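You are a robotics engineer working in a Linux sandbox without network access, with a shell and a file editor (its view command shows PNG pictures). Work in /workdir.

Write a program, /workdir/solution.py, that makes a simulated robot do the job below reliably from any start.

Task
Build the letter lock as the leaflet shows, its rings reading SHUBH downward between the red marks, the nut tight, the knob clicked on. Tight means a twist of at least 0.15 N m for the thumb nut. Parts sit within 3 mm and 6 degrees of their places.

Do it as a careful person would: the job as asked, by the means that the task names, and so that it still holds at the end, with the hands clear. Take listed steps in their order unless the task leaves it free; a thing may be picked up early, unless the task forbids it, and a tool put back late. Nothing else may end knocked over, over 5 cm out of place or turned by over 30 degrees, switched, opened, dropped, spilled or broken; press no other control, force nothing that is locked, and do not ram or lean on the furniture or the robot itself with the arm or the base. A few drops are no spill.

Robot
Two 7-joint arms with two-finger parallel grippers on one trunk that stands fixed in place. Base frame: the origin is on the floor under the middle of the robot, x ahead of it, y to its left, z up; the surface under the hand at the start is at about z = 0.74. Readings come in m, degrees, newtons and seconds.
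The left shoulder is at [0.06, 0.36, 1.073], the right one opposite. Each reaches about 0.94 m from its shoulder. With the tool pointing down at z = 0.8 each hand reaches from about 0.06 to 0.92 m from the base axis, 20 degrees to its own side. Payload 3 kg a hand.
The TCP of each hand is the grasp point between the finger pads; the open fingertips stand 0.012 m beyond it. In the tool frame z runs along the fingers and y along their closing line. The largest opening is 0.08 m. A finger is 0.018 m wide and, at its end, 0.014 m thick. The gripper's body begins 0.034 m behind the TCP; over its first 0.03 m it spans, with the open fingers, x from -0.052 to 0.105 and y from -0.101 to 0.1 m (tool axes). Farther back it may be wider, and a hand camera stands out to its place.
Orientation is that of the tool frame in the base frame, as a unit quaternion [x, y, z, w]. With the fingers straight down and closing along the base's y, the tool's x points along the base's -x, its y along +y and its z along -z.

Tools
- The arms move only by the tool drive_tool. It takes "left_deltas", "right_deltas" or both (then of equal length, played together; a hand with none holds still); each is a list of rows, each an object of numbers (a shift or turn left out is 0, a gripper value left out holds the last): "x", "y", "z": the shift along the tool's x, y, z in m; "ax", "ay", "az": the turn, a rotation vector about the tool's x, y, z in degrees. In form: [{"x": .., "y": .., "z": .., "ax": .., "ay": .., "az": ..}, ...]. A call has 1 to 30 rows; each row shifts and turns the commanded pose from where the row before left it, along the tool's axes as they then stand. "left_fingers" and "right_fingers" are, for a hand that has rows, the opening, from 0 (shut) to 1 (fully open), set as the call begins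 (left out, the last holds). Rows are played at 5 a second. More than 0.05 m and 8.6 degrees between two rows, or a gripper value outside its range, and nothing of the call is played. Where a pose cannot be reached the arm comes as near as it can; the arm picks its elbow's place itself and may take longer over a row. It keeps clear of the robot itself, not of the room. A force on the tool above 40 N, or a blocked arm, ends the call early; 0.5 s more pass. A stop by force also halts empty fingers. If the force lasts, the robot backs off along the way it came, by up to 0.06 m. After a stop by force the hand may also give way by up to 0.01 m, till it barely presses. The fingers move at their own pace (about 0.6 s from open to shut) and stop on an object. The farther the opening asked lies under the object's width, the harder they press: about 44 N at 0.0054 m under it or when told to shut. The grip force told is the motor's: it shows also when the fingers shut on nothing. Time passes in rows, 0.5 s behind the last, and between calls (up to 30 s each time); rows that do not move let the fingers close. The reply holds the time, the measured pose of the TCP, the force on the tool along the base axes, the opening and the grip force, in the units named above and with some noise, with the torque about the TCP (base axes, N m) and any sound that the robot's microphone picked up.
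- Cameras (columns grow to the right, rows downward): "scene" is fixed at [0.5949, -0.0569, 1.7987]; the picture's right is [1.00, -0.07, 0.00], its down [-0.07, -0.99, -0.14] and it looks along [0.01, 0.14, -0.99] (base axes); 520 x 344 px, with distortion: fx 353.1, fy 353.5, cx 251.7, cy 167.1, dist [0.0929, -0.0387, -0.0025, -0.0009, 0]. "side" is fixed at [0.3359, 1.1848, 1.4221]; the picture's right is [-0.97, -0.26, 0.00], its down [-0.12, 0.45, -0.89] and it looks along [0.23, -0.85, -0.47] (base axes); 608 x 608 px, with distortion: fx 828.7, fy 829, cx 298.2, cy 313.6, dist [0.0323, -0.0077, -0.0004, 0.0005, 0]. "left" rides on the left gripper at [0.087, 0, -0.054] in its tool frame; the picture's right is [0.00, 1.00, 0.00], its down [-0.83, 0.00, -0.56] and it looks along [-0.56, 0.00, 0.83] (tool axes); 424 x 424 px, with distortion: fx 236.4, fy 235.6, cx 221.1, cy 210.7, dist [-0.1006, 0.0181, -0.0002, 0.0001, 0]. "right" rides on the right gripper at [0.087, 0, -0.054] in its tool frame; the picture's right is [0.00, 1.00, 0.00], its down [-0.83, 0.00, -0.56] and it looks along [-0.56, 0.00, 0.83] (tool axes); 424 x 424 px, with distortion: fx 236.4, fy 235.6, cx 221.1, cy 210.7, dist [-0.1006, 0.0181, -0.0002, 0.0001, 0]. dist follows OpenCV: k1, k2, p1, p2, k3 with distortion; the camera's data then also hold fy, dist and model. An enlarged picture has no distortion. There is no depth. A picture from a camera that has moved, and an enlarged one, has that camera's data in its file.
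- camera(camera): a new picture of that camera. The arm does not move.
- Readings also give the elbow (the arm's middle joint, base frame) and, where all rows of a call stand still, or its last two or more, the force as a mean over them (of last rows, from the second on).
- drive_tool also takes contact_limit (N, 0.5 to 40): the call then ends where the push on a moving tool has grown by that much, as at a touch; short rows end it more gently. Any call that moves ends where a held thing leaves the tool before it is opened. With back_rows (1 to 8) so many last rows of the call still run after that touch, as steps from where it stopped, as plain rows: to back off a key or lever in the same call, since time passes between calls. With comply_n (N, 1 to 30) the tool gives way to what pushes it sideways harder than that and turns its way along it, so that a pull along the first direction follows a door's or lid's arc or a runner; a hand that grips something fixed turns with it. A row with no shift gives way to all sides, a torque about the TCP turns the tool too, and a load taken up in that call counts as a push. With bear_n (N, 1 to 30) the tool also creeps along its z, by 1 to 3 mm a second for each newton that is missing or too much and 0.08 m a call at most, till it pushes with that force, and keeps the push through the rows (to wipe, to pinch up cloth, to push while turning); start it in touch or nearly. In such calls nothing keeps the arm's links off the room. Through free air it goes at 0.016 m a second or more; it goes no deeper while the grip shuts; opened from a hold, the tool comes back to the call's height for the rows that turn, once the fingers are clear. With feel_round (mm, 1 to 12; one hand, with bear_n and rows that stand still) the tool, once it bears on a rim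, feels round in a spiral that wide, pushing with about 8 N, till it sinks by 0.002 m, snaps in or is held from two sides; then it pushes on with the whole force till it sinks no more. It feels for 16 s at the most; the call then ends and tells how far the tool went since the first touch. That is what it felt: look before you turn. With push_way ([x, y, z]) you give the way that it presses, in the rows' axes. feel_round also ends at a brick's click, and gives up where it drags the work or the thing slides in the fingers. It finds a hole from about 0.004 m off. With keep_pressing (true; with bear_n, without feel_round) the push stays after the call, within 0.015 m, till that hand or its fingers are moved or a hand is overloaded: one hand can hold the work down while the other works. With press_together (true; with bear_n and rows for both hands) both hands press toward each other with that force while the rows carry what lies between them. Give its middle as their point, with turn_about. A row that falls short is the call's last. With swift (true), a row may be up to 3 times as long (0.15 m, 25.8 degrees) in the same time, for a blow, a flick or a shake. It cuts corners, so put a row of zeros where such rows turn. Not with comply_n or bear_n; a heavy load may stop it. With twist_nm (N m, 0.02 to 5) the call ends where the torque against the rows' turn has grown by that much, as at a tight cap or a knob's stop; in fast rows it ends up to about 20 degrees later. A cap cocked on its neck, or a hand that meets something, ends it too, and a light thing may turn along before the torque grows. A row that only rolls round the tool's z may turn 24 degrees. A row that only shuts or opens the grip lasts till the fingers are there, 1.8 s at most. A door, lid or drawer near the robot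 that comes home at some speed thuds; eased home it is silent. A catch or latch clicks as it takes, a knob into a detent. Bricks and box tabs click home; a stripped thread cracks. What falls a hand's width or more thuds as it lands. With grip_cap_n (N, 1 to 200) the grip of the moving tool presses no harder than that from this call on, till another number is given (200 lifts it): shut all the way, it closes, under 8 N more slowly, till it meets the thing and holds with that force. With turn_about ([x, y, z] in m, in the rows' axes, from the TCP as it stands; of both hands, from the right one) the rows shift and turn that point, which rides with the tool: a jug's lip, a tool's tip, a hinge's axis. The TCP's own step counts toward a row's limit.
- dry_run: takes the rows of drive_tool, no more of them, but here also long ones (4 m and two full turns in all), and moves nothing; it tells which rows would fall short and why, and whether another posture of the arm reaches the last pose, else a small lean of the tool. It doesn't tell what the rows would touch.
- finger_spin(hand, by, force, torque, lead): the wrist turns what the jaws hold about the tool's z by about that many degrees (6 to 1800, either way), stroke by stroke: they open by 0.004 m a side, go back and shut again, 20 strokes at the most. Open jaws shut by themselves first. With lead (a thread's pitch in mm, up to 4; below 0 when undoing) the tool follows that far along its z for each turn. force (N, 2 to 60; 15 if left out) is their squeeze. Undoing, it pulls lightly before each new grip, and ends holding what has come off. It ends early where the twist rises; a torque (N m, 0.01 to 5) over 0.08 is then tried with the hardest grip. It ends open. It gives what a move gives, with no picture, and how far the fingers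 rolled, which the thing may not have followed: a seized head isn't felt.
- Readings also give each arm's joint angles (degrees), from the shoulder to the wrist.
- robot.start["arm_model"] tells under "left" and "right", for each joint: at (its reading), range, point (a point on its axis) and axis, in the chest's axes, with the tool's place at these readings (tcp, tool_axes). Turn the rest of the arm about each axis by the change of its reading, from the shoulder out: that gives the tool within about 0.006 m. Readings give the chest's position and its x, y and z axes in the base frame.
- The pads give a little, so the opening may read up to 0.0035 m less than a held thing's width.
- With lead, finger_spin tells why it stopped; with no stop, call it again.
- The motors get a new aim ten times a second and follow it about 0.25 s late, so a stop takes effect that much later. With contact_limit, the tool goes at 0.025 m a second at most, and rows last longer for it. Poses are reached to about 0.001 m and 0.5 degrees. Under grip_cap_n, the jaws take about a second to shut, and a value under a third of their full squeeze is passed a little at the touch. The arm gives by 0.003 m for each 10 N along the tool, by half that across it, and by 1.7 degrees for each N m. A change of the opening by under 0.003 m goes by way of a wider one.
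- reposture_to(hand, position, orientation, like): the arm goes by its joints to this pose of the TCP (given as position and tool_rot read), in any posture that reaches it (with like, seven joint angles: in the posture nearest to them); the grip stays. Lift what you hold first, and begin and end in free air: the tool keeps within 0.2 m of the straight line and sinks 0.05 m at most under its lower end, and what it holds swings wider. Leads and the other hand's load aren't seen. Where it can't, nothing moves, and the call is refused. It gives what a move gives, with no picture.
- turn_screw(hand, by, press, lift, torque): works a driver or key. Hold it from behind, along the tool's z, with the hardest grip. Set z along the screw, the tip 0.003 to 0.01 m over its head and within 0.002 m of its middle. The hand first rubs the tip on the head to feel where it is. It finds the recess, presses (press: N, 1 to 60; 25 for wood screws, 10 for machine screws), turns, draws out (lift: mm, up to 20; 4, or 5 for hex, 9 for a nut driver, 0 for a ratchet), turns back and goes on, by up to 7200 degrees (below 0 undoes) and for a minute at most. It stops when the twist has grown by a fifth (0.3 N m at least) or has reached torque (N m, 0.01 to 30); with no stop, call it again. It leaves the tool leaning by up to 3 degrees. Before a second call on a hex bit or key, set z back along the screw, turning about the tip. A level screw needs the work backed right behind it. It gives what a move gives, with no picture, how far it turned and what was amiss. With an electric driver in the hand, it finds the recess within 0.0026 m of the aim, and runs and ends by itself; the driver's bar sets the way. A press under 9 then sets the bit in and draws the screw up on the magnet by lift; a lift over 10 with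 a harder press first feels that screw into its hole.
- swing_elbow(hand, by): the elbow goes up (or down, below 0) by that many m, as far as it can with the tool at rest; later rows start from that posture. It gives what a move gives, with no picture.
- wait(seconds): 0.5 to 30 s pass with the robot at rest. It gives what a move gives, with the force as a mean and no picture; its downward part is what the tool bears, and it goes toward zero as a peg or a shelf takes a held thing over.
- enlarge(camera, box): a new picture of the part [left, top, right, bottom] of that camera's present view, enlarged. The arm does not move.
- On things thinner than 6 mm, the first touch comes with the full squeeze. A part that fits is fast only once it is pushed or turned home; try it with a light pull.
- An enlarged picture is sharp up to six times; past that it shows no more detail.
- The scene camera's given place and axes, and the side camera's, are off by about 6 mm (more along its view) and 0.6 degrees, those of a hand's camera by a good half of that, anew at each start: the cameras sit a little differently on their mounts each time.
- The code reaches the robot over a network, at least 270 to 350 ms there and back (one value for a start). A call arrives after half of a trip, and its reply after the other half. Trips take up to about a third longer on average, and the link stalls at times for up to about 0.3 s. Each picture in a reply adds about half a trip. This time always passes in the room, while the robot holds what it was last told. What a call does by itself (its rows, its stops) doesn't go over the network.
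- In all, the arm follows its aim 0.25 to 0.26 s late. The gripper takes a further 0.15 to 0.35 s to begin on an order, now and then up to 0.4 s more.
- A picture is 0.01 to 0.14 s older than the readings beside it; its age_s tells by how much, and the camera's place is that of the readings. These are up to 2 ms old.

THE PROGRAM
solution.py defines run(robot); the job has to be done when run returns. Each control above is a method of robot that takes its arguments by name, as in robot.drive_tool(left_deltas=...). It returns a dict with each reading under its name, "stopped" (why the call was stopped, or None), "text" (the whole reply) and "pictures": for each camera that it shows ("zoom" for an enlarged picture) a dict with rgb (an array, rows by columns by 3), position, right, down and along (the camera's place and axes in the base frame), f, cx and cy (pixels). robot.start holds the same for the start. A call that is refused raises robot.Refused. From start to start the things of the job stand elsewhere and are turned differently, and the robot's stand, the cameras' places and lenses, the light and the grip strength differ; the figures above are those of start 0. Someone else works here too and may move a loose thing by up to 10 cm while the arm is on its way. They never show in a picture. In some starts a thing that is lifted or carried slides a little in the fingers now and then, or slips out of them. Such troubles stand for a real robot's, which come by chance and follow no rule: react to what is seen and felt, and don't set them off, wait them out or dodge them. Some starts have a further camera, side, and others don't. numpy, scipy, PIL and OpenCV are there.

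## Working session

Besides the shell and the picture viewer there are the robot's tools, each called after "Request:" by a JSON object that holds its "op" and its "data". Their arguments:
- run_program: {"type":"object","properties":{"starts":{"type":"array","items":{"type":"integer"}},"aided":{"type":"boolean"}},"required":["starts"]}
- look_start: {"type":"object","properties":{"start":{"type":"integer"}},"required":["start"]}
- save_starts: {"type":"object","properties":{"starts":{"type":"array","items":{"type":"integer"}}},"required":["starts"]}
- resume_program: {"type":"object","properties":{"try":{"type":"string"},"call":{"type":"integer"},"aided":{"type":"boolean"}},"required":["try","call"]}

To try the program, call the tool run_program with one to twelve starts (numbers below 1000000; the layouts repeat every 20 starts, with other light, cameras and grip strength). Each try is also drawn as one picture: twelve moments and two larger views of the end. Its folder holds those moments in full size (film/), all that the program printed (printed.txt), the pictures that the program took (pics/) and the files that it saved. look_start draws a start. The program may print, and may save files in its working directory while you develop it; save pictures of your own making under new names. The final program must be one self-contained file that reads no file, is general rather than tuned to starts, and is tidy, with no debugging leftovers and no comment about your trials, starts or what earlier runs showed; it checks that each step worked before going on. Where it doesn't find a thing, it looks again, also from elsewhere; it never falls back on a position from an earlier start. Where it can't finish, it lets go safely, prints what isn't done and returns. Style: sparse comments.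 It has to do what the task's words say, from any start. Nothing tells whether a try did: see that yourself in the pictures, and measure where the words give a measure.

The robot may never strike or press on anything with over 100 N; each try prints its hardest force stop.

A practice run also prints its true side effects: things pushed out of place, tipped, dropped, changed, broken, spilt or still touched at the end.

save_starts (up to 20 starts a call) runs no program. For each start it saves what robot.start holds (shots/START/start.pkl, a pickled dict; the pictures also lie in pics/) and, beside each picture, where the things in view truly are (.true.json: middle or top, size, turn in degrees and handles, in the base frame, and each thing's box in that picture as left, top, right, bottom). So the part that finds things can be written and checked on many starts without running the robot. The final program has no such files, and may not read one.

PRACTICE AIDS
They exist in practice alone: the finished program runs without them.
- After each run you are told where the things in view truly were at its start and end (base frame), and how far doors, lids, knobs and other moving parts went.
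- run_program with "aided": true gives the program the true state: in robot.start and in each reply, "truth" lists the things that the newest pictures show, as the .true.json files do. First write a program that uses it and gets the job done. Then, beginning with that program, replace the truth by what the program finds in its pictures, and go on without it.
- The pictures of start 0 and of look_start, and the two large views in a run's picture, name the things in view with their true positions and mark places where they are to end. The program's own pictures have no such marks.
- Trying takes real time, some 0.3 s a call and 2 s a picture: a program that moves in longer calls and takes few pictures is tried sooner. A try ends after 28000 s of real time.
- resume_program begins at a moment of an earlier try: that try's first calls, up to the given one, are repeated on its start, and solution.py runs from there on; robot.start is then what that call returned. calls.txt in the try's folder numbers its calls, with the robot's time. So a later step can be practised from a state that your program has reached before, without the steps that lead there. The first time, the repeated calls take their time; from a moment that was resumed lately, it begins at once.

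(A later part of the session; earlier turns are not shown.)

```bash
cd /workdir && cat src/a_geometry.py src/b_vision.py
```

```text
"""Builds the five-ring letter lock with both arms, guided by the hand cameras and by touch."""
import contextlib
import itertools

import cv2
import numpy as np
from scipy.optimize import least_squares
from scipy.spatial.distance import cdist
from scipy.spatial.transform import Rotation

MM = 0.001
UP = np.array([0.0, 0.0, 1.0])
TABLE_Z = 0.74
MAT_THICKNESS = 0.0185
MAT_RIM = 0.006
CLEARANCE = 0.125  # above the mat, the hands pass over everything
MAX_OPENING = 0.08
SPARE = 0.012  # how much wider than a part the fingers open


class Trouble(Exception):
    """A step did not work out."""


class OutOfReach(Trouble):
    """The robot did not accept a call, or could not get to a place."""


def turn(axis, degrees):
    return Rotation.from_euler(axis, degrees, degrees=True).as_matrix()


def pose(place=(0, 0, 0), axes=np.eye(3)):
    frame = np.eye(4)
    frame[:3, :3], frame[:3, 3] = axes, place
    return frame


def shifted(frame, by):
    return pose(frame[:3, 3] + by, frame[:3, :3])


def apply(frame, points):
    return np.asarray(points) @ frame[:3, :3].T + frame[:3, 3]


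def unit(v):
    return v / np.linalg.norm(v, axis=-1, keepdims=True)


def wrap(degrees):
    return (degrees + 180) % 360 - 180


def bearing(v):
    return np.degrees(np.arctan2(v[1], v[0]))


def angle_between(a, b):
    return np.degrees(np.arccos(np.clip(np.sum(unit(a) * unit(b), axis=-1), -1, 1)))


def gap(a, b):
    return float(np.hypot(a[0] - b[0], a[1] - b[1]))


def rotation_vector(axes):
    return Rotation.from_matrix(axes).as_rotvec(degrees=True)


def rotation(vector):
    return Rotation.from_rotvec(vector, degrees=True).as_matrix()


def tool_axes(yaw, lean):
    """Fingers down, then leaned toward the camera's side and turned about the vertical."""
    return turn("z", yaw) @ turn("y", 180 + lean)


def circle(radius, height, count, start=0.0, end=360.0):
    a = np.radians(start + (end - start) * (np.arange(count) + 0.5) / count)
    return np.c_[radius * np.cos(a), radius * np.sin(a), np.full(count, height)]


def spiral(count):
    """Points spread evenly outward from the origin, about 1.8 apart."""
    index = np.arange(count)
    return np.sqrt(index)[:, None] * np.c_[np.cos(2.4 * index), np.sin(2.4 * index), 0 * index]


def screened(points, eye, columns):
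    """Which points the eye cannot see for upright columns, given as rows of x, y, top and radius."""
    way, to_axis = (eye - points)[:, None], columns[:, :2] - points[:, None, :2]
    square = np.sum(way[..., :2] ** 2, axis=2) + 1e-9
    nearest = np.sum(to_axis * way[..., :2], axis=2) / square
    inside = (columns[:, 3] ** 2 - np.sum(to_axis ** 2, axis=2)) / square + nearest ** 2
    entry = nearest - np.sqrt(np.maximum(inside, 0))
    return ((inside > 0) & (entry > 0) & (points[:, 2:] + entry * way[..., 2] < columns[:, 2])).any(axis=1)


def hand_boxes(opening):
    """Lower and upper corners of the boxes that cover a hand, in the tool frame."""
    w = opening / 2 / MM
    boxes = [[(-9, w, -6), (9, w + 14, 12)], [(-9, -w - 14, -6), (9, -w, 12)],
             [(-10, w + 8, -34), (10, w + 25, -6)], [(-10, -w - 25, -34), (10, -w - 8, -6)],
             [(-18, -102, -55), (18, 102, -34)], [(-27, -102, -117), (27, 102, -55)],
             [(-52, -17, -84), (-29, 17, -47)], [(77, -14, -83), (109, 14, -49)],
             [(27, -6, -98), (80, 6, -72)], [(-45, -90, -215), (45, 90, -110)]]
    return np.array(boxes) * MM


def fingertips(opening):
    return box_corners(hand_boxes(opening)[:2])


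def box_points(boxes, step=0.006):
    return np.vstack([np.array(np.meshgrid(*(np.linspace(a, b, int((b - a) / step) + 2) for a, b in zip(*box))))
                      .reshape(3, -1).T for box in boxes])


def box_corners(boxes):
    pick = np.array([(i, j, k) for i in (0, 1) for j in (0, 1) for k in (0, 1)])
    return boxes[:, pick, [0, 1, 2]].reshape(-1, 3)


def box_distance(boxes, points):
    """Distance of each point from each box, as an array of boxes by points."""
    outside = np.maximum(boxes[:, None, 0] - points, points - boxes[:, None, 1])
    return np.linalg.norm(np.maximum(outside, 0), axis=2) + np.minimum(outside.max(axis=2), 0)


class Picture:
    """An enlarged hand-camera picture, with the camera's pose corrected for its mounting."""

    def __init__(self, data, mounting, columns):
        self.rgb, self.columns = data["rgb"], columns
        self.focal, self.centre = data["f"], np.array([data["cx"], data["cy"]])
        axes = Rotation.from_matrix(np.c_[data["right"], data["down"], data["along"]]).as_matrix()
        self.nominal = pose(data["position"], axes)
        self.mount(mounting)
        smooth = cv2.GaussianBlur(np.sqrt(self.rgb.astype(np.float32)) * 16, (0, 0), 1.0)
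        self.gx, self.gy = cv2.Sobel(smooth, -1, 1, 0) / 8, cv2.Sobel(smooth, -1, 0, 1) / 8
        xx, xy, yy = (self.gx ** 2).sum(2), (self.gx * self.gy).sum(2), (self.gy ** 2).sum(2)
        self.floor = max(1.5, 2.5 * float(np.sqrt(np.median(xx + yy))))
        self.grain = np.dstack([xx - yy, 2 * xy]) / (xx + yy + self.floor ** 2)[..., None]

    def mount(self, mounting):
        self.frame = self.nominal @ mounting
        self.eye = self.frame[:3, 3]

    def project(self, points):
        local = (points - self.eye) @ self.frame[:3, :3]
        return self.focal * local[..., :2] / local[..., 2:] + self.centre

    def ground(self, pixels, z):
        flat = (np.asarray(pixels) - self.centre) / self.focal
        rays = np.concatenate([flat, np.ones_like(flat[..., :1])], axis=-1) @ self.frame[:3, :3].T
        return self.eye + rays * (z - self.eye[2]) / rays[..., 2:]

    def shows(self, pixels, margin=2):
        return np.all((pixels > margin) & (pixels < np.array(self.rgb.shape[1::-1]) - 1 - margin), axis=-1)

    def hides(self, points):
        return screened(points, self.eye, self.columns)

    @staticmethod
    def sample(image, pixels):
        return cv2.remap(image, pixels.astype(np.float32), None, cv2.INTER_LINEAR)

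    def colour(self, points):
        return np.median(self.sample(self.rgb, self.project(points)[None])[0], axis=0)

    def trace(self, frame, edges):
        """Pixels and image normals of a shape's edge points."""
        points, tangents = edges[:, :3], edges[:, 3:6]
        pixels = self.project(apply(frame, points))
        along = unit(self.project(apply(frame, points + 1e-4 * tangents)) - pixels)
        return pixels, np.c_[-along[:, 1], along[:, 0]]

    def support(self, pixels, normals, slack):
        """For each point, how clearly an edge of the right direction runs within slack pixels of it (0 to 1)."""
        found, strength = self.nearest_edges(pixels, normals, 2 * slack)
        aligned = np.sum(self.sample(self.grain, found[None])[0] * doubled(normals), axis=1)
        near = np.exp(-np.sum((found - pixels) ** 2, axis=1) / (2 * slack ** 2))
        return np.maximum(aligned, 0) * np.sqrt(strength) * near

    def match(self, pixels, normals, reach):
        """Edge support of a traced shape for each shift of up to reach pixels."""
        low = np.floor(pixels.min(axis=0)).astype(int)
        spots = np.round(pixels - low).astype(int)
        size = spots.max(axis=0) + 1
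        template = np.zeros((size[1], size[0], 2), np.float32)
        np.add.at(template, (spots[:, 1], spots[:, 0]), doubled(normals))
        offset = np.float32([[1, 0, reach - low[0]], [0, 1, reach - low[1]]])
        window = cv2.warpAffine(self.grain, offset, tuple(int(v) for v in size + 2 * reach))
        return cv2.matchTemplate(cv2.GaussianBlur(window, (0, 0), 0.8), template, cv2.TM_CCORR) / len(pixels)

    def nearest_edges(self, pixels, normals, reach):
        steps = np.arange(-reach - 1, reach + 1.01, 0.25)
        line = pixels[:, None] + steps[:, None] * normals[:, None]
        slope = np.linalg.norm(self.sample(self.gx, line) * normals[:, 0, None, None]
                               + self.sample(self.gy, line) * normals[:, 1, None, None], axis=2)
        slope = cv2.GaussianBlur(slope, (9, 1), 2.0)
        peaks = np.zeros_like(slope)
        peaks[:, 1:-1] = slope[:, 1:-1] * ((slope[:, 1:-1] >= slope[:, 2:]) & (slope[:, 1:-1] > slope[:, :-2]))
        best = (peaks * np.exp(-(steps / reach) ** 2)).argmax(axis=1)
        strength = peaks[np.arange(len(best)), best] ** 2
        return pixels + steps[best, None] * normals, strength / (strength + 4 * self.floor ** 2)


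def doubled(normals):
    return np.c_[normals[:, 0] ** 2 - normals[:, 1] ** 2, 2 * normals[:, 0] * normals[:, 1]]


def arc(radius, height, sharpness, x=0.0, start=0.0, end=360.0):
    points = circle(radius, height, int((16 + 3 * radius) * (end - start) / 360), start, end)
    return np.c_[(points + [x, 0, 0]) * MM, unit(np.cross(UP, points)), np.full(len(points), sharpness)]


def line(start, end, count, sharpness=0.6):
    points = start + np.outer((np.arange(count) + 0.5) / max(count, 1), end - start)
    return np.c_[points * MM, np.tile(np.r_[unit(end - start), sharpness], (count, 1))]


class Turned:
    """A solid of revolution, from its half section in mm; corners that show as edges come with their sharpness."""

    def __init__(self, *section):
        self.section = np.array([corner[:2] for corner in section], float)
        self.rims = [corner for corner in section if corner[2:]]
        self.radius, self.height = self.section.max(axis=0) * MM
        self.solid = np.zeros((1100, 300), np.uint8)
        cv2.fillPoly(self.solid, [np.round(self.section * 10).astype(np.int32) + [0, 20]], 1)
        self.solid = cv2.erode(self.solid, np.ones((3, 3), np.uint8))
        outline = [a + (b - a) * share for a, b in zip(self.section, self.section[1:])
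                   for share in np.linspace(0, 1, int(np.linalg.norm(b - a) / 6) + 2)[1:]]
        self.cloud = np.vstack([circle(r, z, int(1 + 1.2 * r)) for r, z in outline]) * MM

    def hides(self, points, eye):
        steps = np.geomspace(0.3, 60, 50)[:, None]
        way = points[:, None] / MM + unit(eye - points)[:, None] * steps
        r = np.clip(np.hypot(way[..., 0], way[..., 1]) * 10 + 0.5, 0, 299).astype(int)
        z = np.clip(way[..., 2] * 10 + 20.5, 0, 1099).astype(int)
        return self.solid[z, r].any(axis=1)

    def edges(self, eye):
        """Rows of point, tangent and sharpness for the rims and outlines that the eye sees."""
        edges = [arc(r, z, sharpness) for r, z, sharpness in self.rims]
        distance, height = np.hypot(eye[0], eye[1]) / MM + 1e-6, eye[2] / MM
        for start, end in zip(self.section, self.section[1:]):
            dr, dz = end - start
            if dz <= 0 or abs(dz * start[0] + dr * (height - start[1])) >= dz * distance:
                continue
            half = np.degrees(np.arccos((dz * start[0] + dr * (height - start[1])) / (dz * distance)))
            count = int(np.hypot(dr, dz) * min(1, distance / abs(height - start[1] + 1e-6)) / 1.5)
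            for side in (-half, half):
                axes = turn("z", bearing(eye) + side)
                edges.append(line(axes @ [start[0], 0, start[1]], axes @ [end[0], 0, end[1]], count))
        edges = np.vstack(edges)
        return edges[~self.hides(edges[:, :3], eye)]


class Plate:
    """The keyhole-shaped plate: origin under its disc, x toward the bar's hole, optionally with the spindle."""
    radius, height, span = 0.024, 0.008, 0.046

    def __init__(self, post=None):
        self.post = post
        self.top = np.vstack([arc(23.7, 8, 1, 0, 37, 323), arc(13.7, 8, 1, 46, -90, 90), arc(4.9, 8, 1, 46)]
                             + [line(np.array([20, y, 8]), np.array([46, y, 8]), 14, 1) for y in (-13.7, 13.7)]
                             + ([] if post else [arc(4.9, 8, 1)]))
        self.cloud = np.vstack([self.top[::2, :3], self.top[::2, :3] * [1, 1, 0]]
                               + ([post.cloud + self.height * UP] if post else []))

    def edges(self, eye):
        if not self.post:
            return self.top if eye[2] > 0 else self.top * [1, 1, 0, 1, 1, 1, 1]
        foot = self.height * UP
        return np.vstack([self.top[~self.post.hides(self.top[:, :3] - foot, eye - foot)],
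                          self.post.edges(eye - foot) + np.r_[foot, 0, 0, 0, 0]])


SPINDLE = Turned((0, 0), (4, 0), (4, 87.3), (3, 89, 1), (0, 89))
TIP = Turned((0, 0), (4, 0), (4, 6.3, 1), (2.9, 8, 1), (0, 8))
SHAPES = {
    "base": Plate(SPINDLE),
    "plate": Plate(),
    "ring": Turned((11.3, 0, 1), (21.4, 0, 0.3), (22, 0.7), (22, 9.7), (21.4, 10.4, 0.3), (11.3, 10.4, 1)),
    "hub": Turned((5.1, 0, 1), (16, 0, 1), (16, 1.4, 1), (11, 1.4), (11, 9.4), (9.8, 12.4, 1), (4.3, 12.4, 1),
                  (4.3, 0.8)),
    "spacer": Turned((5.1, 0, 1), (12.6, 0, 0.4), (13, 0.4), (12.9, 7.5, 0.4), (12.4, 8), (4.35, 8, 1), (4.35, 0.75)),
    "nut": Turned((4.5, 0, 1), (15, 0, 1), (15, 11.5, 1), (8, 16.3), (0, 18), (0, 12), (4.5, 12)),
    "knob": Turned((4.5, 0, 1), (8.5, 0, 1), (8.5, 12, 1), (5.5, 15), (8.5, 19.5, 1), (5.5, 24.7), (0, 26.4), (0, 11),
                   (4.5, 11)),
    "bar": Turned((0, 0), (2.5, 0, 1), (4, 1.8), (4, 7), (6.5, 7.3, 1), (6.55, 76.5), (6.25, 76.9, 1), (4.05, 77),
                  (4.05, 93.9), (2.35, 95.6, 1), (0, 95.6)),
}


def lit_edges(shape, frame, eye):
    """The edges that show from the eye, without those seen end-on or in the shadow at the very bottom."""
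    eye, up = apply(np.linalg.inv(frame), eye), frame[2, :3]
    edges = shape.edges(eye)
    end_on = np.abs(np.sum(unit(edges[:, :3] - eye) * edges[:, 3:6], axis=1)) > 0.96
    return edges[(edges[:, :3] @ up > (shape.cloud @ up).min() + 0.001) & ~end_on]


def visible_edges(picture, shape, frame, hidden=None):
    edges = lit_edges(shape, frame, picture.eye)
    points = apply(frame, edges[:, :3])
    covered = picture.hides(points) | (hidden(points) if hidden else False)
    return edges[picture.shows(picture.project(points)) & ~covered]


def nudged(frame, change):
    """The frame shifted (mm) and turned about its origin (degrees), along the base axes."""
    return pose(frame[:3, 3] + change[:3] * MM, rotation(change[3:]) @ frame[:3, :3])


class EdgeMatch:
    """A shape's edge points, each paired with the nearest edge in a picture."""

    def __init__(self, picture, edges, pixels, normals, window):
        self.picture, self.points, self.normals = picture, edges[:, :3], normals
        self.found, strength = picture.nearest_edges(pixels, normals, window)
        self.weights = strength * edges[:, 6]

    def misfit(self, frame):
        return ((self.picture.project(apply(frame, self.points)) - self.found) * self.normals).sum(1) * self.weights


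def fit_shape(pictures, shape, guess, freedom, reach=0.0, hidden=None):
    """Fits a shape to the edges in the pictures and returns its frame and edge support.

    Each row of freedom is one way in which the frame may change, as large as is plausible;
    reach is how far off sideways the guess may be.
    """
    freedom = np.array(freedom, float)
    change = np.zeros(len(freedom))
    for step, window in enumerate((5, 4, 3, 2, 2)):
        frame, seen = nudged(guess, change @ freedom), []
        for picture in pictures:
            edges = visible_edges(picture, shape, frame, hidden)
            if len(edges) < 12:
                return guess, 0.0
            pixels, normals = picture.trace(frame, edges)
            if reach and step == 0:
                pixels = pixels + best_shift(picture, pixels, normals, frame, reach)
            seen.append(EdgeMatch(picture, edges, pixels, normals, window))

        def misfit(trial):
            moved = nudged(guess, trial @ freedom)
            return np.concatenate([match.misfit(moved) for match in seen] + [trial])

        change = least_squares(misfit, change, loss="soft_l1", f_scale=0.7, max_nfev=12).x
    frame = nudged(guess, change @ freedom)
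    return frame, np.mean([edge_support(picture, shape, frame, hidden) for picture in pictures])


def best_shift(picture, pixels, normals, frame, reach):
    reach = int(reach * picture.focal / np.linalg.norm(frame[:3, 3] - picture.eye)) + 1
    scores = picture.match(pixels, normals, reach)
    return np.array(np.unravel_index(scores.argmax(), scores.shape))[::-1] - reach


def edge_scores(picture, shape, frame, hidden=None):
    edges = visible_edges(picture, shape, frame, hidden)
    if len(edges) < 12:
        return np.zeros(12)
    slack = max(0.6, 0.25 * MM * picture.focal / np.linalg.norm(frame[:3, 3] - picture.eye))
    return picture.support(*picture.trace(frame, edges), slack)


def edge_support(picture, shape, frame, hidden=None):
    return float(edge_scores(picture, shape, frame, hidden).mean())


def fit_mounting(pictures, shape, guess, mounting):
    """Finds how a camera sits on its hand from several views of one part lying still."""
    known = np.r_[mounting[:3, 3] / MM, rotation_vector(mounting[:3, :3]), 0, 0, 0]
    spread = np.array([4, 4, 8, 0.4, 0.4, 0.4, 30, 30, 10])

    def arrange(trial):
        for picture in pictures:
            picture.mount(nudged(np.eye(4), trial[:6]))
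        return shifted(guess, trial[6:] * MM)

    for step, window in enumerate((5, 4, 3, 2, 2)):
        frame, seen = arrange(known), []
        for picture in pictures:
            edges = visible_edges(picture, shape, frame)
            if len(edges) < 12:
                return mounting, guess, 0.0
            pixels, normals = picture.trace(frame, edges)
            if step < 3:
                pixels = pixels + best_shift(picture, pixels, normals, frame, (0.018, 0.004, 0.002)[step])
            seen.append(EdgeMatch(picture, edges, pixels, normals, window))

        def misfit(trial):
            moved = arrange(trial)
            return np.concatenate([match.misfit(moved) for match in seen] + [3 * trial / spread])

        known = least_squares(misfit, known, loss="soft_l1", f_scale=2.0, x_scale=spread, max_nfev=25).x
    frame = arrange(known)
    return nudged(np.eye(4), known[:6]), frame, min(edge_support(picture, shape, frame) for picture in pictures)
```

```bash
cd /workdir && cat src/bb_parts.py src/c_arm.py
```

```text
SLIDE = [(4, 0, 0, 0, 0, 0), (0, 4, 0, 0, 0, 0)]
RISE = [(0, 0, 1, 0, 0, 0)]
SPIN = [(0, 0, 0, 0, 0, 3)]
LOOSE = SLIDE + [(0, 0, 4, 0, 0, 0), (0, 0, 0, 6, 0, 0), (0, 0, 0, 0, 6, 0)] + SPIN
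DISC = Turned((0, 0), (23.7, 0), (23.7, 8, 1), (0, 8))
# Metal of each part, with the radius and height (mm) of a circle on which it shows.
FACES = {"plate": ("brass", 18, 8), "ring": ("brass", 16, 10), "hub": ("steel", 7, 12), "bar": ("steel", 1.5, 96),
         "spacer": ("copper", 9, 8), "nut": ("brass", 10, 15), "knob": ("brass", 4, 24)}
# The edge support that a part has in plain view.
PLAIN_SUPPORT = {"base": 0.5, "plate": 0.72, "ring": 0.72, "hub": 0.85, "bar": 0.55, "spacer": 0.82, "nut": 0.55,
                 "knob": 0.72}
STANDS = {"base": 0.006, "plate": 0.0085, "bar": 0.0048}
# The letters round a ring, anticlockwise from above, as strokes in mm.
LETTERS = {
    "U": [(-2.5, 8), (-2.5, 3.5), (-1.8, 2.1), (0, 1.7), (1.8, 2.1), (2.5, 3.5), (2.5, 8)],
    "D": [(-2.5, 1.7), (-2.5, 7.9), (0.3, 7.9), (2.2, 6.9), (2.9, 4.8), (2.2, 2.7), (0.3, 1.7), (-2.5, 1.7)],
    "B": [(-2.5, 4.9), (1.2, 4.9), (2.4, 5.7), (2.4, 7.1), (1.2, 7.9), (-2.5, 7.9), (-2.5, 1.7), (1.4, 1.7),
          (2.8, 2.5), (2.8, 4), (1.2, 4.9)],
    "L": [(-1.9, 8), (-1.9, 1.7), (2.5, 1.7)],
    "S": [(2.3, 6.9), (1.5, 7.8), (0, 8), (-1.7, 7.7), (-2.3, 6.6), (-1.6, 5.4), (1.7, 4.3), (2.5, 3.1), (1.8, 1.9),
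          (0, 1.6), (-1.8, 1.9), (-2.5, 3)],
    "A": [(-2.8, 1.5), (0, 8), (2.8, 1.5), (2, 3.5), (-2, 3.5)],
    "H": [(-2.5, 8), (-2.5, 1.6), (-2.5, 4.9), (2.5, 4.9), (2.5, 8), (2.5, 1.6)],
    "K": [(-2.6, 8), (-2.6, 1.6), (-2.6, 4), (2.4, 8), (-0.7, 5.3), (2.7, 1.6)],
}


class Part:
    def __init__(self, kind, frame, support=0.0):
        self.kind, self.frame, self.support, self.shape = kind, frame, support, SHAPES[kind]
        self.whole, self.doubted = 1.0, False
        self.spin = SPIN if isinstance(self.shape, Plate) else []
        self.size = 0.043 if self.spin else max(self.shape.radius, self.shape.height / 2)

    @property
    def middle(self):
        return apply(self.frame, [0.018 if self.spin else 0, 0, self.shape.height / 2])

    @property
    def cloud(self):
        return apply(self.frame, self.shape.cloud)

    @property
    def bottom(self):
        return self.cloud[:, 2].min()

    @property
    def tilt(self):
        return angle_between(self.frame[:3, 2], UP)

    @property
    def clarity(self):
        return self.support / PLAIN_SUPPORT[self.kind]

    def overlaps(self, other):
        return (np.linalg.norm(self.cloud[:, :2] - other.middle[:2], axis=1).min() < 0.6 * other.shape.radius
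                or gap(self.middle, other.middle) < 0.7 * (self.shape.radius + other.shape.radius))

    def turned_over(self):
        return Part(self.kind, self.frame @ pose(self.shape.height * UP, turn("x", 180)), self.support)

    def fitted(self, pictures, freedom, reach=0.0, hidden=None):
        return Part(self.kind, *fit_shape(pictures, self.shape, self.frame, freedom, reach, hidden))

    def spun_to_fit(self, picture):
        frames = [self.frame @ pose(axes=turn("z", angle)) for angle in range(0, 360, 4)] if self.spin else [self.frame]
        return Part(self.kind, max(frames, key=lambda frame: edge_support(picture, self.shape, frame)))

    def evidence(self, pictures, likelihood=1.0):
        """How much of the pictures this pose explains, less the edges that it predicts in vain."""
        scores = np.concatenate([edge_scores(picture, self.shape, self.frame) for picture in pictures])
        return np.sum(likelihood * scores - PLAIN_SUPPORT[self.kind] / 3)

    def all_round_clarity(self, picture):
        """The clarity of the edges in the direction in which it is least; seams and grain have only one."""
        edges = visible_edges(picture, self.shape, self.frame)
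        if len(edges) < 12:
            return 0.0
        weights = np.exp(2 * doubled(picture.trace(self.frame, edges)[1]) @ circle(1, 0, 8)[:, :2].T)
        supports = edge_scores(picture, self.shape, self.frame) @ weights / weights.sum(axis=0)
        return supports.min() / PLAIN_SUPPORT[self.kind]

    def stands_out(self, pictures, demand):
        return (self.clarity > 0.58 * demand and sum(shows_body(picture, self) for picture in pictures) > 1
                and np.mean([self.all_round_clarity(picture) for picture in pictures]) > 0.42 * demand)


def purpleness(rgb):
    """About 0.5 for brass, 1 for steel, copper and wood and 1.6 for the mat, in warm and in cold light."""
    r, g, b = np.moveaxis(np.asarray(rgb, float) + 1, -1, 0)
    return r * b / g ** 2


def is_mat(rgb):
    return (purpleness(rgb) > 1.28) & (rgb[..., 2] > 0.72 * rgb[..., 1]) & (rgb[..., 0] > 1.25 * rgb[..., 1])


def is_metal(rgb, metal):
    purple, pale = purpleness(rgb), (rgb[..., 2] + 1.0) / (rgb[..., 0] + 1.0)
    glare = (rgb[..., 0] > 200) & (rgb[..., 1] > 175)
    return glare | {"brass": purple < 0.8, "steel": (0.8 < purple) & (purple < 1.25) & (pale > 0.6),
                    "copper": (0.75 < purple) & (purple < 1.5) & (pale < 0.55)}[metal]


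def shows_face(picture, part):
    metal, radius, height = FACES[part.kind]
    return is_metal(picture.colour(apply(part.frame, circle(radius, height, 24) * MM)), metal)


def shows_body(picture, part):
    pixels = picture.project(part.cloud)
    rgb = picture.sample(picture.rgb, pixels[None])[0]
    paper = is_metal(rgb, "steel") & (part.kind == "ring")
    mirrors_mat = part.kind == "bar" and part.tilt < 20
    return mirrors_mat or np.mean((is_metal(rgb, FACES[part.kind][0]) | paper) & picture.shows(pixels)) > 0.3


def likely_spots(picture, kind, z, axes=np.eye(3)):
    """Parts of this kind, resting at height z, where their edges stand out in the picture; best first."""
    shape, blocks = DISC if kind == "plate" else SHAPES[kind], 6 if kind == "bar" and axes[2, 2] > 0.9 else 4
    size = picture.rgb.shape[0] / blocks
    reach, middle, found = int(size / 2) + 3, axes @ (shape.height / 2 * UP), []
    z = z + middle[2] - (shape.cloud @ axes[2]).min()
    for block in np.ndindex(blocks, blocks):
        pixel = (np.array(block) + 0.5) * size
        frame = pose(picture.ground(pixel, z) - middle, axes)
        scores = picture.match(*picture.trace(frame, lit_edges(shape, frame, picture.eye)), reach)
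        peaks = (scores > 0.25) & (scores == cv2.dilate(scores, np.ones((15, 15), np.uint8)))
        found += [(scores[y, x], pixel + [x - reach, y - reach]) for y, x in np.argwhere(peaks)]
    return [Part(kind, pose(picture.ground(pixel, z) - middle, axes), score)
            for score, pixel in sorted(found, key=lambda spot: -spot[0])[:80]]


def find_upright(picture, kinds, levels, allowed):
    """The parts of these kinds that stand in the picture at one of the levels, in allowed places."""
    found = []
    for kind in kinds:
        height, fitted = FACES[kind][2] * MM, []
        for level in (levels[0] + STANDS.get(kind, 0), levels[1]):
            tried = []
            for part in likely_spots(picture, kind, level):
                if (len(tried) >= 12 or any(gap(part.middle, other.middle) < 0.008 for other in tried)
                        or not allowed(part) or any(other.overlaps(part) for other in found)
                        or not (kind == "bar" or shows_face(picture, part))):
                    continue
                tried.append(part)
                part = part.spun_to_fit(picture).fitted([picture], SLIDE + RISE + part.spin, 0.003)
                face = picture.ground(picture.project(part.frame[:3, 3] + height * UP), level + height)
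                if part.support > 0.42 and shows_face(picture, part):
                    fitted.append(Part(kind, pose([*face[:2], level], part.frame[:3, :3]), part.support))
        found += distinct(fitted)
    for part in found:
        part.whole = picture.shows(picture.project(part.cloud)).mean()
    return [part for part in found if part.whole > 0.6]


def distinct(parts):
    kept = []
    for part in sorted(parts, key=lambda part: -part.support * part.whole * part.size ** 0.25):
        if not any(other.overlaps(part) for other in kept):
            kept.append(part)
    return kept


def attitudes(kind):
    """The ways in which a part may come to rest, as far as they look different from above."""
    tilts = {"bar": (0, 65, 90, 115), "plate": (0, 20), "ring": (0, 22, 45, 68, 90), "spacer": (0, 25, 55, 90)}
    size = max(SHAPES[kind].radius, SHAPES[kind].height / 2)
    return [turn("z", heading) @ turn("y", tilt) for tilt in tilts.get(kind, (0, 25, 55, 90, 120, 155, 180))
            for heading in np.linspace(0, 360, 1 + int(1000 * size * np.sin(np.radians(tilt))), endpoint=False)]


def find_fallen(picture, kind, levels, allowed):
    """For each place where a part of this kind may lie in any attitude, the poses that it may have."""
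    spots = [part for level in levels for axes in attitudes(kind)
             for part in likely_spots(picture, kind, level, axes)[:12]]
    places, near = [], 0.025 if kind == "bar" else 0.011
    for part in sorted(spots, key=lambda part: -part.support):
        place = next((place for place in places if gap(place[0].middle, part.middle) < near), [])
        alike = any(angle_between(part.frame[:3, 2], other.frame[:3, 2]) < 20 for other in place)
        if len(place) < 8 and not alike and (place or len(places) < 10) and allowed(part) and shows_body(picture, part):
            places += [] if place else [place]
            place.append(part)
    return [[part.spun_to_fit(picture).fitted([picture], LOOSE, 0.002) for part in place] for place in places]


def settle(above, aslant, guesses, likelihood):
    """The likely pose that agrees best with a picture from above and some from aslant."""
    def best(parts, pictures):
        return max(parts, key=lambda part: part.evidence(pictures, likelihood(part)))

    def slid(part, way, reach, pictures):
        steps = np.arange(-reach, reach, 0.002)
        return best((Part(part.kind, shifted(part.frame, step * way)) for step in steps), pictures)

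    fitted, pictures = [], [above, *aslant]
    for part in guesses + [guess.turned_over() for guess in guesses if guess.kind in ("bar", "nut", "knob")]:
        part = slid(part, unit(above.eye - part.middle), 0.036, aslant).fitted(pictures, LOOSE, 0.003)
        if part.kind == "bar":
            part = slid(part, part.frame[:3, 2], 0.03, pictures)
        fitted.append(part.fitted(pictures, LOOSE))
    part = best(fitted, pictures)
    if not part.spin:
        part.frame[:3, :3] = turn("z", bearing(part.frame[:3, 2])) @ turn("y", part.tilt)
    return part


def letter_band():
    """The letters as they lie round a ring: two columns a degree from the middle of the first, six rows a mm."""
    band = np.zeros((240, 2880), np.uint8)
    for slot, strokes in enumerate(LETTERS.values()):
        corners = np.array(strokes) * [8 * np.degrees(1 / 22), -24] + [180 + 360 * slot, 240]
        cv2.polylines(band, [np.round(corners).astype(np.int32)], False, 255, 31)
    band = cv2.resize(band, (720, 60), interpolation=cv2.INTER_AREA).astype(np.float32)
    return np.roll(cv2.GaussianBlur(band, (0, 0), 1.2), -45, axis=1)


def read_ring(picture, frame):
    """How well the letters read (up to 1), and the angle round the ring's z from its x to the first of them."""
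    facing = bearing(apply(np.linalg.inv(frame), picture.eye))
    angles = np.radians(facing + np.arange(-140, 141) / 2)
    band = np.tile(letter_band()[8:54], 2)[:, :720 + len(angles) - 1]
    scores = []
    for lift in (-0.35, -0.05, 0.25, 0.55, 0.85):
        points = np.stack([np.c_[22.25 * np.cos(angles), 22.25 * np.sin(angles), np.full(len(angles), height + lift)]
                           for height in (59.5 - np.arange(8, 54)) / 6])
        seen = picture.sample(picture.rgb, picture.project(apply(frame, points * MM))).mean(axis=2) + 1
        paper = cv2.blur(cv2.dilate(seen, np.ones((1, 41), np.uint8)), (41, 9))
        scores.append(cv2.matchTemplate(band, (1 - seen / paper).astype(np.float32), cv2.TM_CCOEFF_NORMED)[0])
    scores = np.max(scores, axis=0)
    best = scores.argmax()
    note("read", scores[best], scores[best] - np.roll(scores, -best)[30:-30].max())  #D
    unique = scores[best] > np.roll(scores, -best)[30:-30].max() + 0.07
    return scores[best] * unique, facing - (best + 140) / 2


def orientation(picture, part, letter):
    """How a part that lies flat is turned within its outline: over or not, and a ring with its x to the letter."""
    over = pose(part.shape.height * UP, turn("x", 180))
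    if part.kind == "ring":
        score, first, change = max(((*read_ring(picture, part.frame @ change), change) for change in (np.eye(4), over)),
                                   key=lambda reading: reading[0])
        return change @ pose(axes=turn("z", first + 45 * list(LETTERS).index(letter))) if score > 0.62 else None
    if part.kind == "plate":
        mark, blank = (picture.colour(apply(part.frame, (circle(0.6, 8, 8) + [0, y, 0]) * MM)) + 1 for y in (-19, 19))
        note("mark", mark[0] / mark[1], blank[0] / blank[1])  #D
        return np.eye(4) if mark[0] / mark[1] > 1.15 * blank[0] / blank[1] else over
    if part.kind == "spacer":
        upright, reverse = (way.fitted([picture], SLIDE + RISE).evidence([picture])
                            for way in (part, part.turned_over()))
        note("side", upright, reverse)  #D
        return np.eye(4) if upright > reverse else over
    return np.eye(4)


class Chain:
    """One arm's kinematics, for many poses at once."""

    def __init__(self, start, side):
        model = start["arm_model"][side]
        chest = pose(start["chest position"], np.array(start["chest axes"]).T)
        self.zero = np.array(model["at"])
        self.low, self.high = np.array(model["range"]).T
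        self.points = apply(chest, np.array(model["point"]))
        self.axes = unit(np.array(model["axis"]) @ chest[:3, :3].T)
        self.tool = chest @ pose(model["tcp"], Rotation.from_matrix(np.array(model["tool_axes"]).T).as_matrix())

    def forward(self, joints):
        frames, points, axes = np.tile(np.eye(4), (len(joints), 1, 1)), [], []
        for point, axis, angles in zip(self.points, self.axes, (joints - self.zero).T):
            points.append(frames[:, :3, :3] @ point + frames[:, :3, 3])
            axes.append(frames[:, :3, :3] @ axis)
            link = np.tile(np.eye(4), (len(joints), 1, 1))
            link[:, :3, :3] = rotation(np.outer(angles, axis))
            link[:, :3, 3] = point - link[:, :3, :3] @ point
            frames = frames @ link
        return frames @ self.tool, np.stack(points, axis=1), np.stack(axes, axis=1)

    def inverse(self, goals):
        """Elbow-up joint angles for the goals, and their strain: under 1 is well within reach."""
        goals = np.array(goals)
        joints = np.tile([0.0, 30, 0, 100, 0, 50, 0], (len(goals), 1))
        frames, points, axes = self.forward(joints)
        swing = bearing((goals[:, :3, 3] - self.points[0]).T) - bearing((frames[:, :3, 3] - self.points[0]).T)
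        roll = bearing(goals[:, :3, 1].T) - bearing(frames[:, :3, 1].T) - swing
        middle = (self.low[6] + self.high[6]) / 2
        joints[:, 0] = wrap(swing * np.sign(axes[:, 0, 2]))
        joints[:, 6] = wrap(roll * np.sign(axes[:, 6, 2]) - middle) + middle
        low = np.maximum(self.low, [-180, -180, 0, 30, -180, 0, -360])
        high = np.minimum(self.high, [180, 180, 0, 180, 180, 180, 360])
        for _ in range(25):
            frames, points, axes = self.forward(joints)
            twist = np.radians(rotation_vector(goals[:, :3, :3] @ frames[:, :3, :3].transpose(0, 2, 1)))
            error = np.c_[goals[:, :3, 3] - frames[:, :3, 3], 0.3 * twist]
            jacobian = np.concatenate([np.cross(axes, frames[:, None, :3, 3] - points), 0.3 * axes], axis=2)
            jacobian[:, 2] = 0
            normal = jacobian @ jacobian.transpose(0, 2, 1) + 1e-4 * np.eye(7)
            step = np.degrees(np.linalg.solve(normal, jacobian @ error[..., None]))[..., 0]
            joints = np.clip(joints + step / np.maximum(1, np.abs(step).max(axis=1, keepdims=True) / 20), low, high)
        to_limit = np.minimum(joints - self.low, self.high - joints).min(axis=1)
        strain = np.max([(80 - joints[:, 3]) / 35, (40 - joints[:, 5]) / 22, (25 - to_limit) / 18,
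                         3 * np.linalg.norm(error, axis=1) / MM], axis=0)
        return joints, np.maximum(strain, 0)


class Arm:
    CAMERA = pose([0.087, 0, -0.054], turn("y", -34.3) @ turn("z", 90))
    CORNERS = box_corners(hand_boxes(MAX_OPENING))

    def __init__(self, robot, side, bench):
        self.robot, self.side, self.bench = robot, side, bench
        self.chain = Chain(robot.start, side)
        self.lens = robot.start["pictures"][side]
        self.mounting = np.eye(4)
        self.reply = robot.start
        self.aim = self.pose
        self.home = pose([0.42, 0.46 if side == "left" else -0.46, 1.05], tool_axes(0, 0))
        self.held, self.grip, self.trim = None, None, np.zeros(3)

    def call(self, tool, **arguments):
        try:
            self.reply = getattr(self.robot, tool)(**arguments)
        except self.robot.Refused as refusal:
            self.reply = self.robot.wait(seconds=0.5)
            self.aim = self.pose
            raise OutOfReach(f"{tool} was refused: {refusal}") from refusal
        return self.reply["stopped"]

    def reading(self, name):
        return np.array(self.reply[f"{self.side}_{name}"])

    @property
    def pose(self):
        return pose(self.reading("position"), Rotation.from_quat(self.reading("tool_rot")).as_matrix())

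    @property
    def opening(self):
        return float(self.reading("opening"))

    @property
    def lost(self):
        """Whether what the hand held is gone."""
        return bool(self.held) and (self.opening < 0.006 or "left the tool" in (self.reply.get("stopped") or ""))

    @property
    def camera(self):
        return self.CAMERA @ self.mounting

    def follow(self, frames, opening=None, rest=0, step=0.04, swing=7.5, **options):
        """Drives the tool through the frames and returns why it was stopped, if it was."""
        path = [self.aim]
        for frame in frames:
            start = path[-1]
            shift, twist = frame[:3, 3] - start[:3, 3], rotation_vector(frame[:3, :3] @ start[:3, :3].T)
            count = int(max(np.linalg.norm(shift) / step, np.linalg.norm(twist) / swing)) + 1
            path += [pose(start[:3, 3] + shift * share, rotation(twist * share) @ start[:3, :3])
                     for share in np.arange(1, count + 1) / count]
        path += path[-1:] * rest
        rows = []
        for start, end in zip(path, path[1:]):
            change = np.linalg.inv(start) @ end
            values = np.r_[change[:3, 3], rotation_vector(change[:3, :3])]
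            rows.append(dict(zip(("x", "y", "z", "ax", "ay", "az"), values.round(6).tolist())))
        if opening is not None:
            options[f"{self.side}_fingers"] = float(np.clip(opening / MAX_OPENING, 0, 1))
        for first in range(0, len(rows), 30):
            if self.call("drive_tool", **{f"{self.side}_deltas": rows[first:first + 30]}, **options):
                self.aim = self.nearest_on(path[first:first + 31])
                break
        else:
            self.aim = path[-1]
        if self.off(self.aim) > 0.004:
            self.aim = self.pose
        return self.reply["stopped"]

    def off(self, frame):
        """How far the tool is from a frame, a degree counting as 4 mm."""
        miss = np.linalg.inv(frame) @ self.pose
        return max(np.linalg.norm(miss[:3, 3]), 4 * MM * np.linalg.norm(rotation_vector(miss[:3, :3])))

    def nearest_on(self, path):
        """Where a stop has left the commanded pose: on the path, as far along as the tool got."""
        if np.allclose(path[0][:3, :3], path[-1][:3, :3], atol=1e-4):
            places = np.vstack([np.linspace(a[:3, 3], b[:3, 3], 50) for a, b in zip(path, path[1:])])
            return pose(places[np.linalg.norm(places - self.pose[:3, 3], axis=1).argmin()], path[0][:3, :3])
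        return self.pose

    def move(self, frames, **options):
        stopped = self.follow(frames, **options)
        if stopped:
            raise Trouble(f"the {self.side} arm was stopped: {stopped}")

    def steer(self, tool, heights, step, limit, way=UP):
        """Goes from height to height over the tool frame, making up each time for the joints' error."""
        for height in heights:
            stopped = self.follow([shifted(tool, height * way + self.trim)], step=step, contact_limit=limit)
            if stopped and self.lost:
                raise Trouble(f"the {self.held.kind} slipped out of the fingers")
            error = (tool - self.pose)[:3, 3] + height * way
            self.trim = np.clip(self.trim + 0.7 * (error - bool(stopped) * (error @ way) * way), -0.003, 0.003)
            if stopped:
                return False
            note("  steer", height / MM, (self.pose - tool)[:3, 3] / MM, self.reading("ft_force"), self.trim / MM, self.reading("joint angles").round())  #D
        return True

    def set_fingers(self, opening):
        self.move([], opening=opening, rest=6)

    def let_go(self):
        self.held = None
        if self.reading("gripper_force") > 5:
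            self.set_fingers(self.opening + SPARE + 0.001)

    def swing(self, goal):
        """Goes by the joints through free air."""
        joints = self.chain.inverse([goal])[0][0]
        stopped = self.call("reposture_to", hand=self.side, position=goal[:3, 3].tolist(), like=joints.tolist(),
                            orientation=Rotation.from_matrix(goal[:3, :3]).as_quat().tolist())
        note("swing", self.side, joints.round(), self.reading("joint angles").round(), self.off(goal) / MM)  #D
        self.aim, self.trim = goal if self.off(goal) < 0.004 else self.pose, np.zeros(3)
        if stopped or self.off(goal) > 0.01:
            raise Trouble(f"the {self.side} arm did not swing to its place")

    def raised(self, frame, floor):
        """The frame lifted till the hand and its load are above the floor."""
        lowest = apply(frame, np.vstack([self.CORNERS] + ([self.held.cloud] if self.held else [])))[:, 2].min()
        return shifted(frame, max(0.0, floor - lowest) * UP)

    def travel(self, goal, floor, opening=None):
        """Goes up, and along an easy way for the joints to the goal or the point over it that clears the floor."""
        start, goal, self.trim = self.raised(self.aim, floor), self.raised(goal, floor), np.zeros(3)
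        if start[2, 3] > self.aim[2, 3] + 0.003:
            self.move([start], step=0.025)
        joints = self.reading("joint angles"), self.chain.inverse([goal])[0][0]
        shares = np.linspace(0, 1, int(np.abs(joints[1] - joints[0]).max() / 5) + 2)
        model = self.chain.forward(joints[0] + np.outer(shares, joints[1] - joints[0]))[0]
        ends = np.array([np.r_[(want[:3, 3] - got[:3, 3]) / MM, rotation_vector(want[:3, :3] @ got[:3, :3].T)]
                         for want, got in ((start, model[0]), (goal, model[-1]))])
        path = [self.raised(nudged(frame, [1 - share, share] @ ends), floor) for frame, share in zip(model, shares)]
        self.move(path[1:], opening=opening, rest=1)
        if np.linalg.norm(self.aim - goal) > 1e-6:
            self.move([goal], rest=1)
        if self.off(goal) > 0.008:
            self.move([shifted(self.aim, 0.1 * UP)])
            self.swing(shifted(goal, 0.1 * UP))
            self.move([goal], rest=1)
        if self.off(goal) > 0.008:
            raise OutOfReach(f"the {self.side} arm did not get to its place")

    def look(self, place, half):
        """An enlarged picture of what lies within half of the place."""
        local = apply(np.linalg.inv(self.pose @ self.camera), place)
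        flat = local[:2] / local[2] + max(half / local[2], 0.14) * np.array([[-1, -1], [1, 1], [-1, 1], [1, -1]])
        square = np.sum(flat ** 2, axis=1, keepdims=True)
        k1, k2 = self.lens["dist"][:2]
        pixels = self.lens["f"] * flat * (1 + k1 * square + k2 * square ** 2) + [self.lens["cx"], self.lens["cy"]]
        box = np.clip([pixels.min(axis=0), pixels.max(axis=0)], 0, np.array(self.lens["rgb"].shape[1::-1]) - 1)
        if np.min(box[1] - box[0]) < 20:
            raise OutOfReach("the place is out of the camera's view")
        reply = self.robot.enlarge(camera=self.side, box=[int(v) for v in box.ravel()])
        return Picture(reply["pictures"]["zoom"], self.mounting, self.bench.columns)

    def viewpoint(self, place, distance, yaw, lean, rise=0.0):
        """The tool frame that shows the place rise degrees above the middle of the camera's view."""
        camera = pose(axes=tool_axes(yaw, lean)) @ self.camera
        sight = camera[:3, :3] @ turn("x", rise) @ UP
        return pose(place - distance * sight - camera[:3, 3], tool_axes(yaw, lean)), sight

    def best_viewpoint(self, place, distance, wanted=-UP, rise=0.0, yaws=range(-120, 121, 15)):
        views = [self.viewpoint(place, distance, yaw, lean, rise) for yaw in yaws for lean in range(-20, 41, 10)]
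        frames, sights = (np.array(column) for column in zip(*views))
        strain, columns = self.chain.inverse(frames)[1], self.bench.columns
        hidden = np.array([screened(place + circle(0.015, 0, 8), place - distance * sight, columns).mean()
                           for sight in sights])
        cost = (angle_between(sights, wanted) + 0.05 * angle_between(frames[:, :3, 1], self.aim[:3, 1])
                + 10 * np.minimum(strain, 50) + 500 * (strain > 1) + 80 * hidden)
        return frames[cost.argmin()]
```

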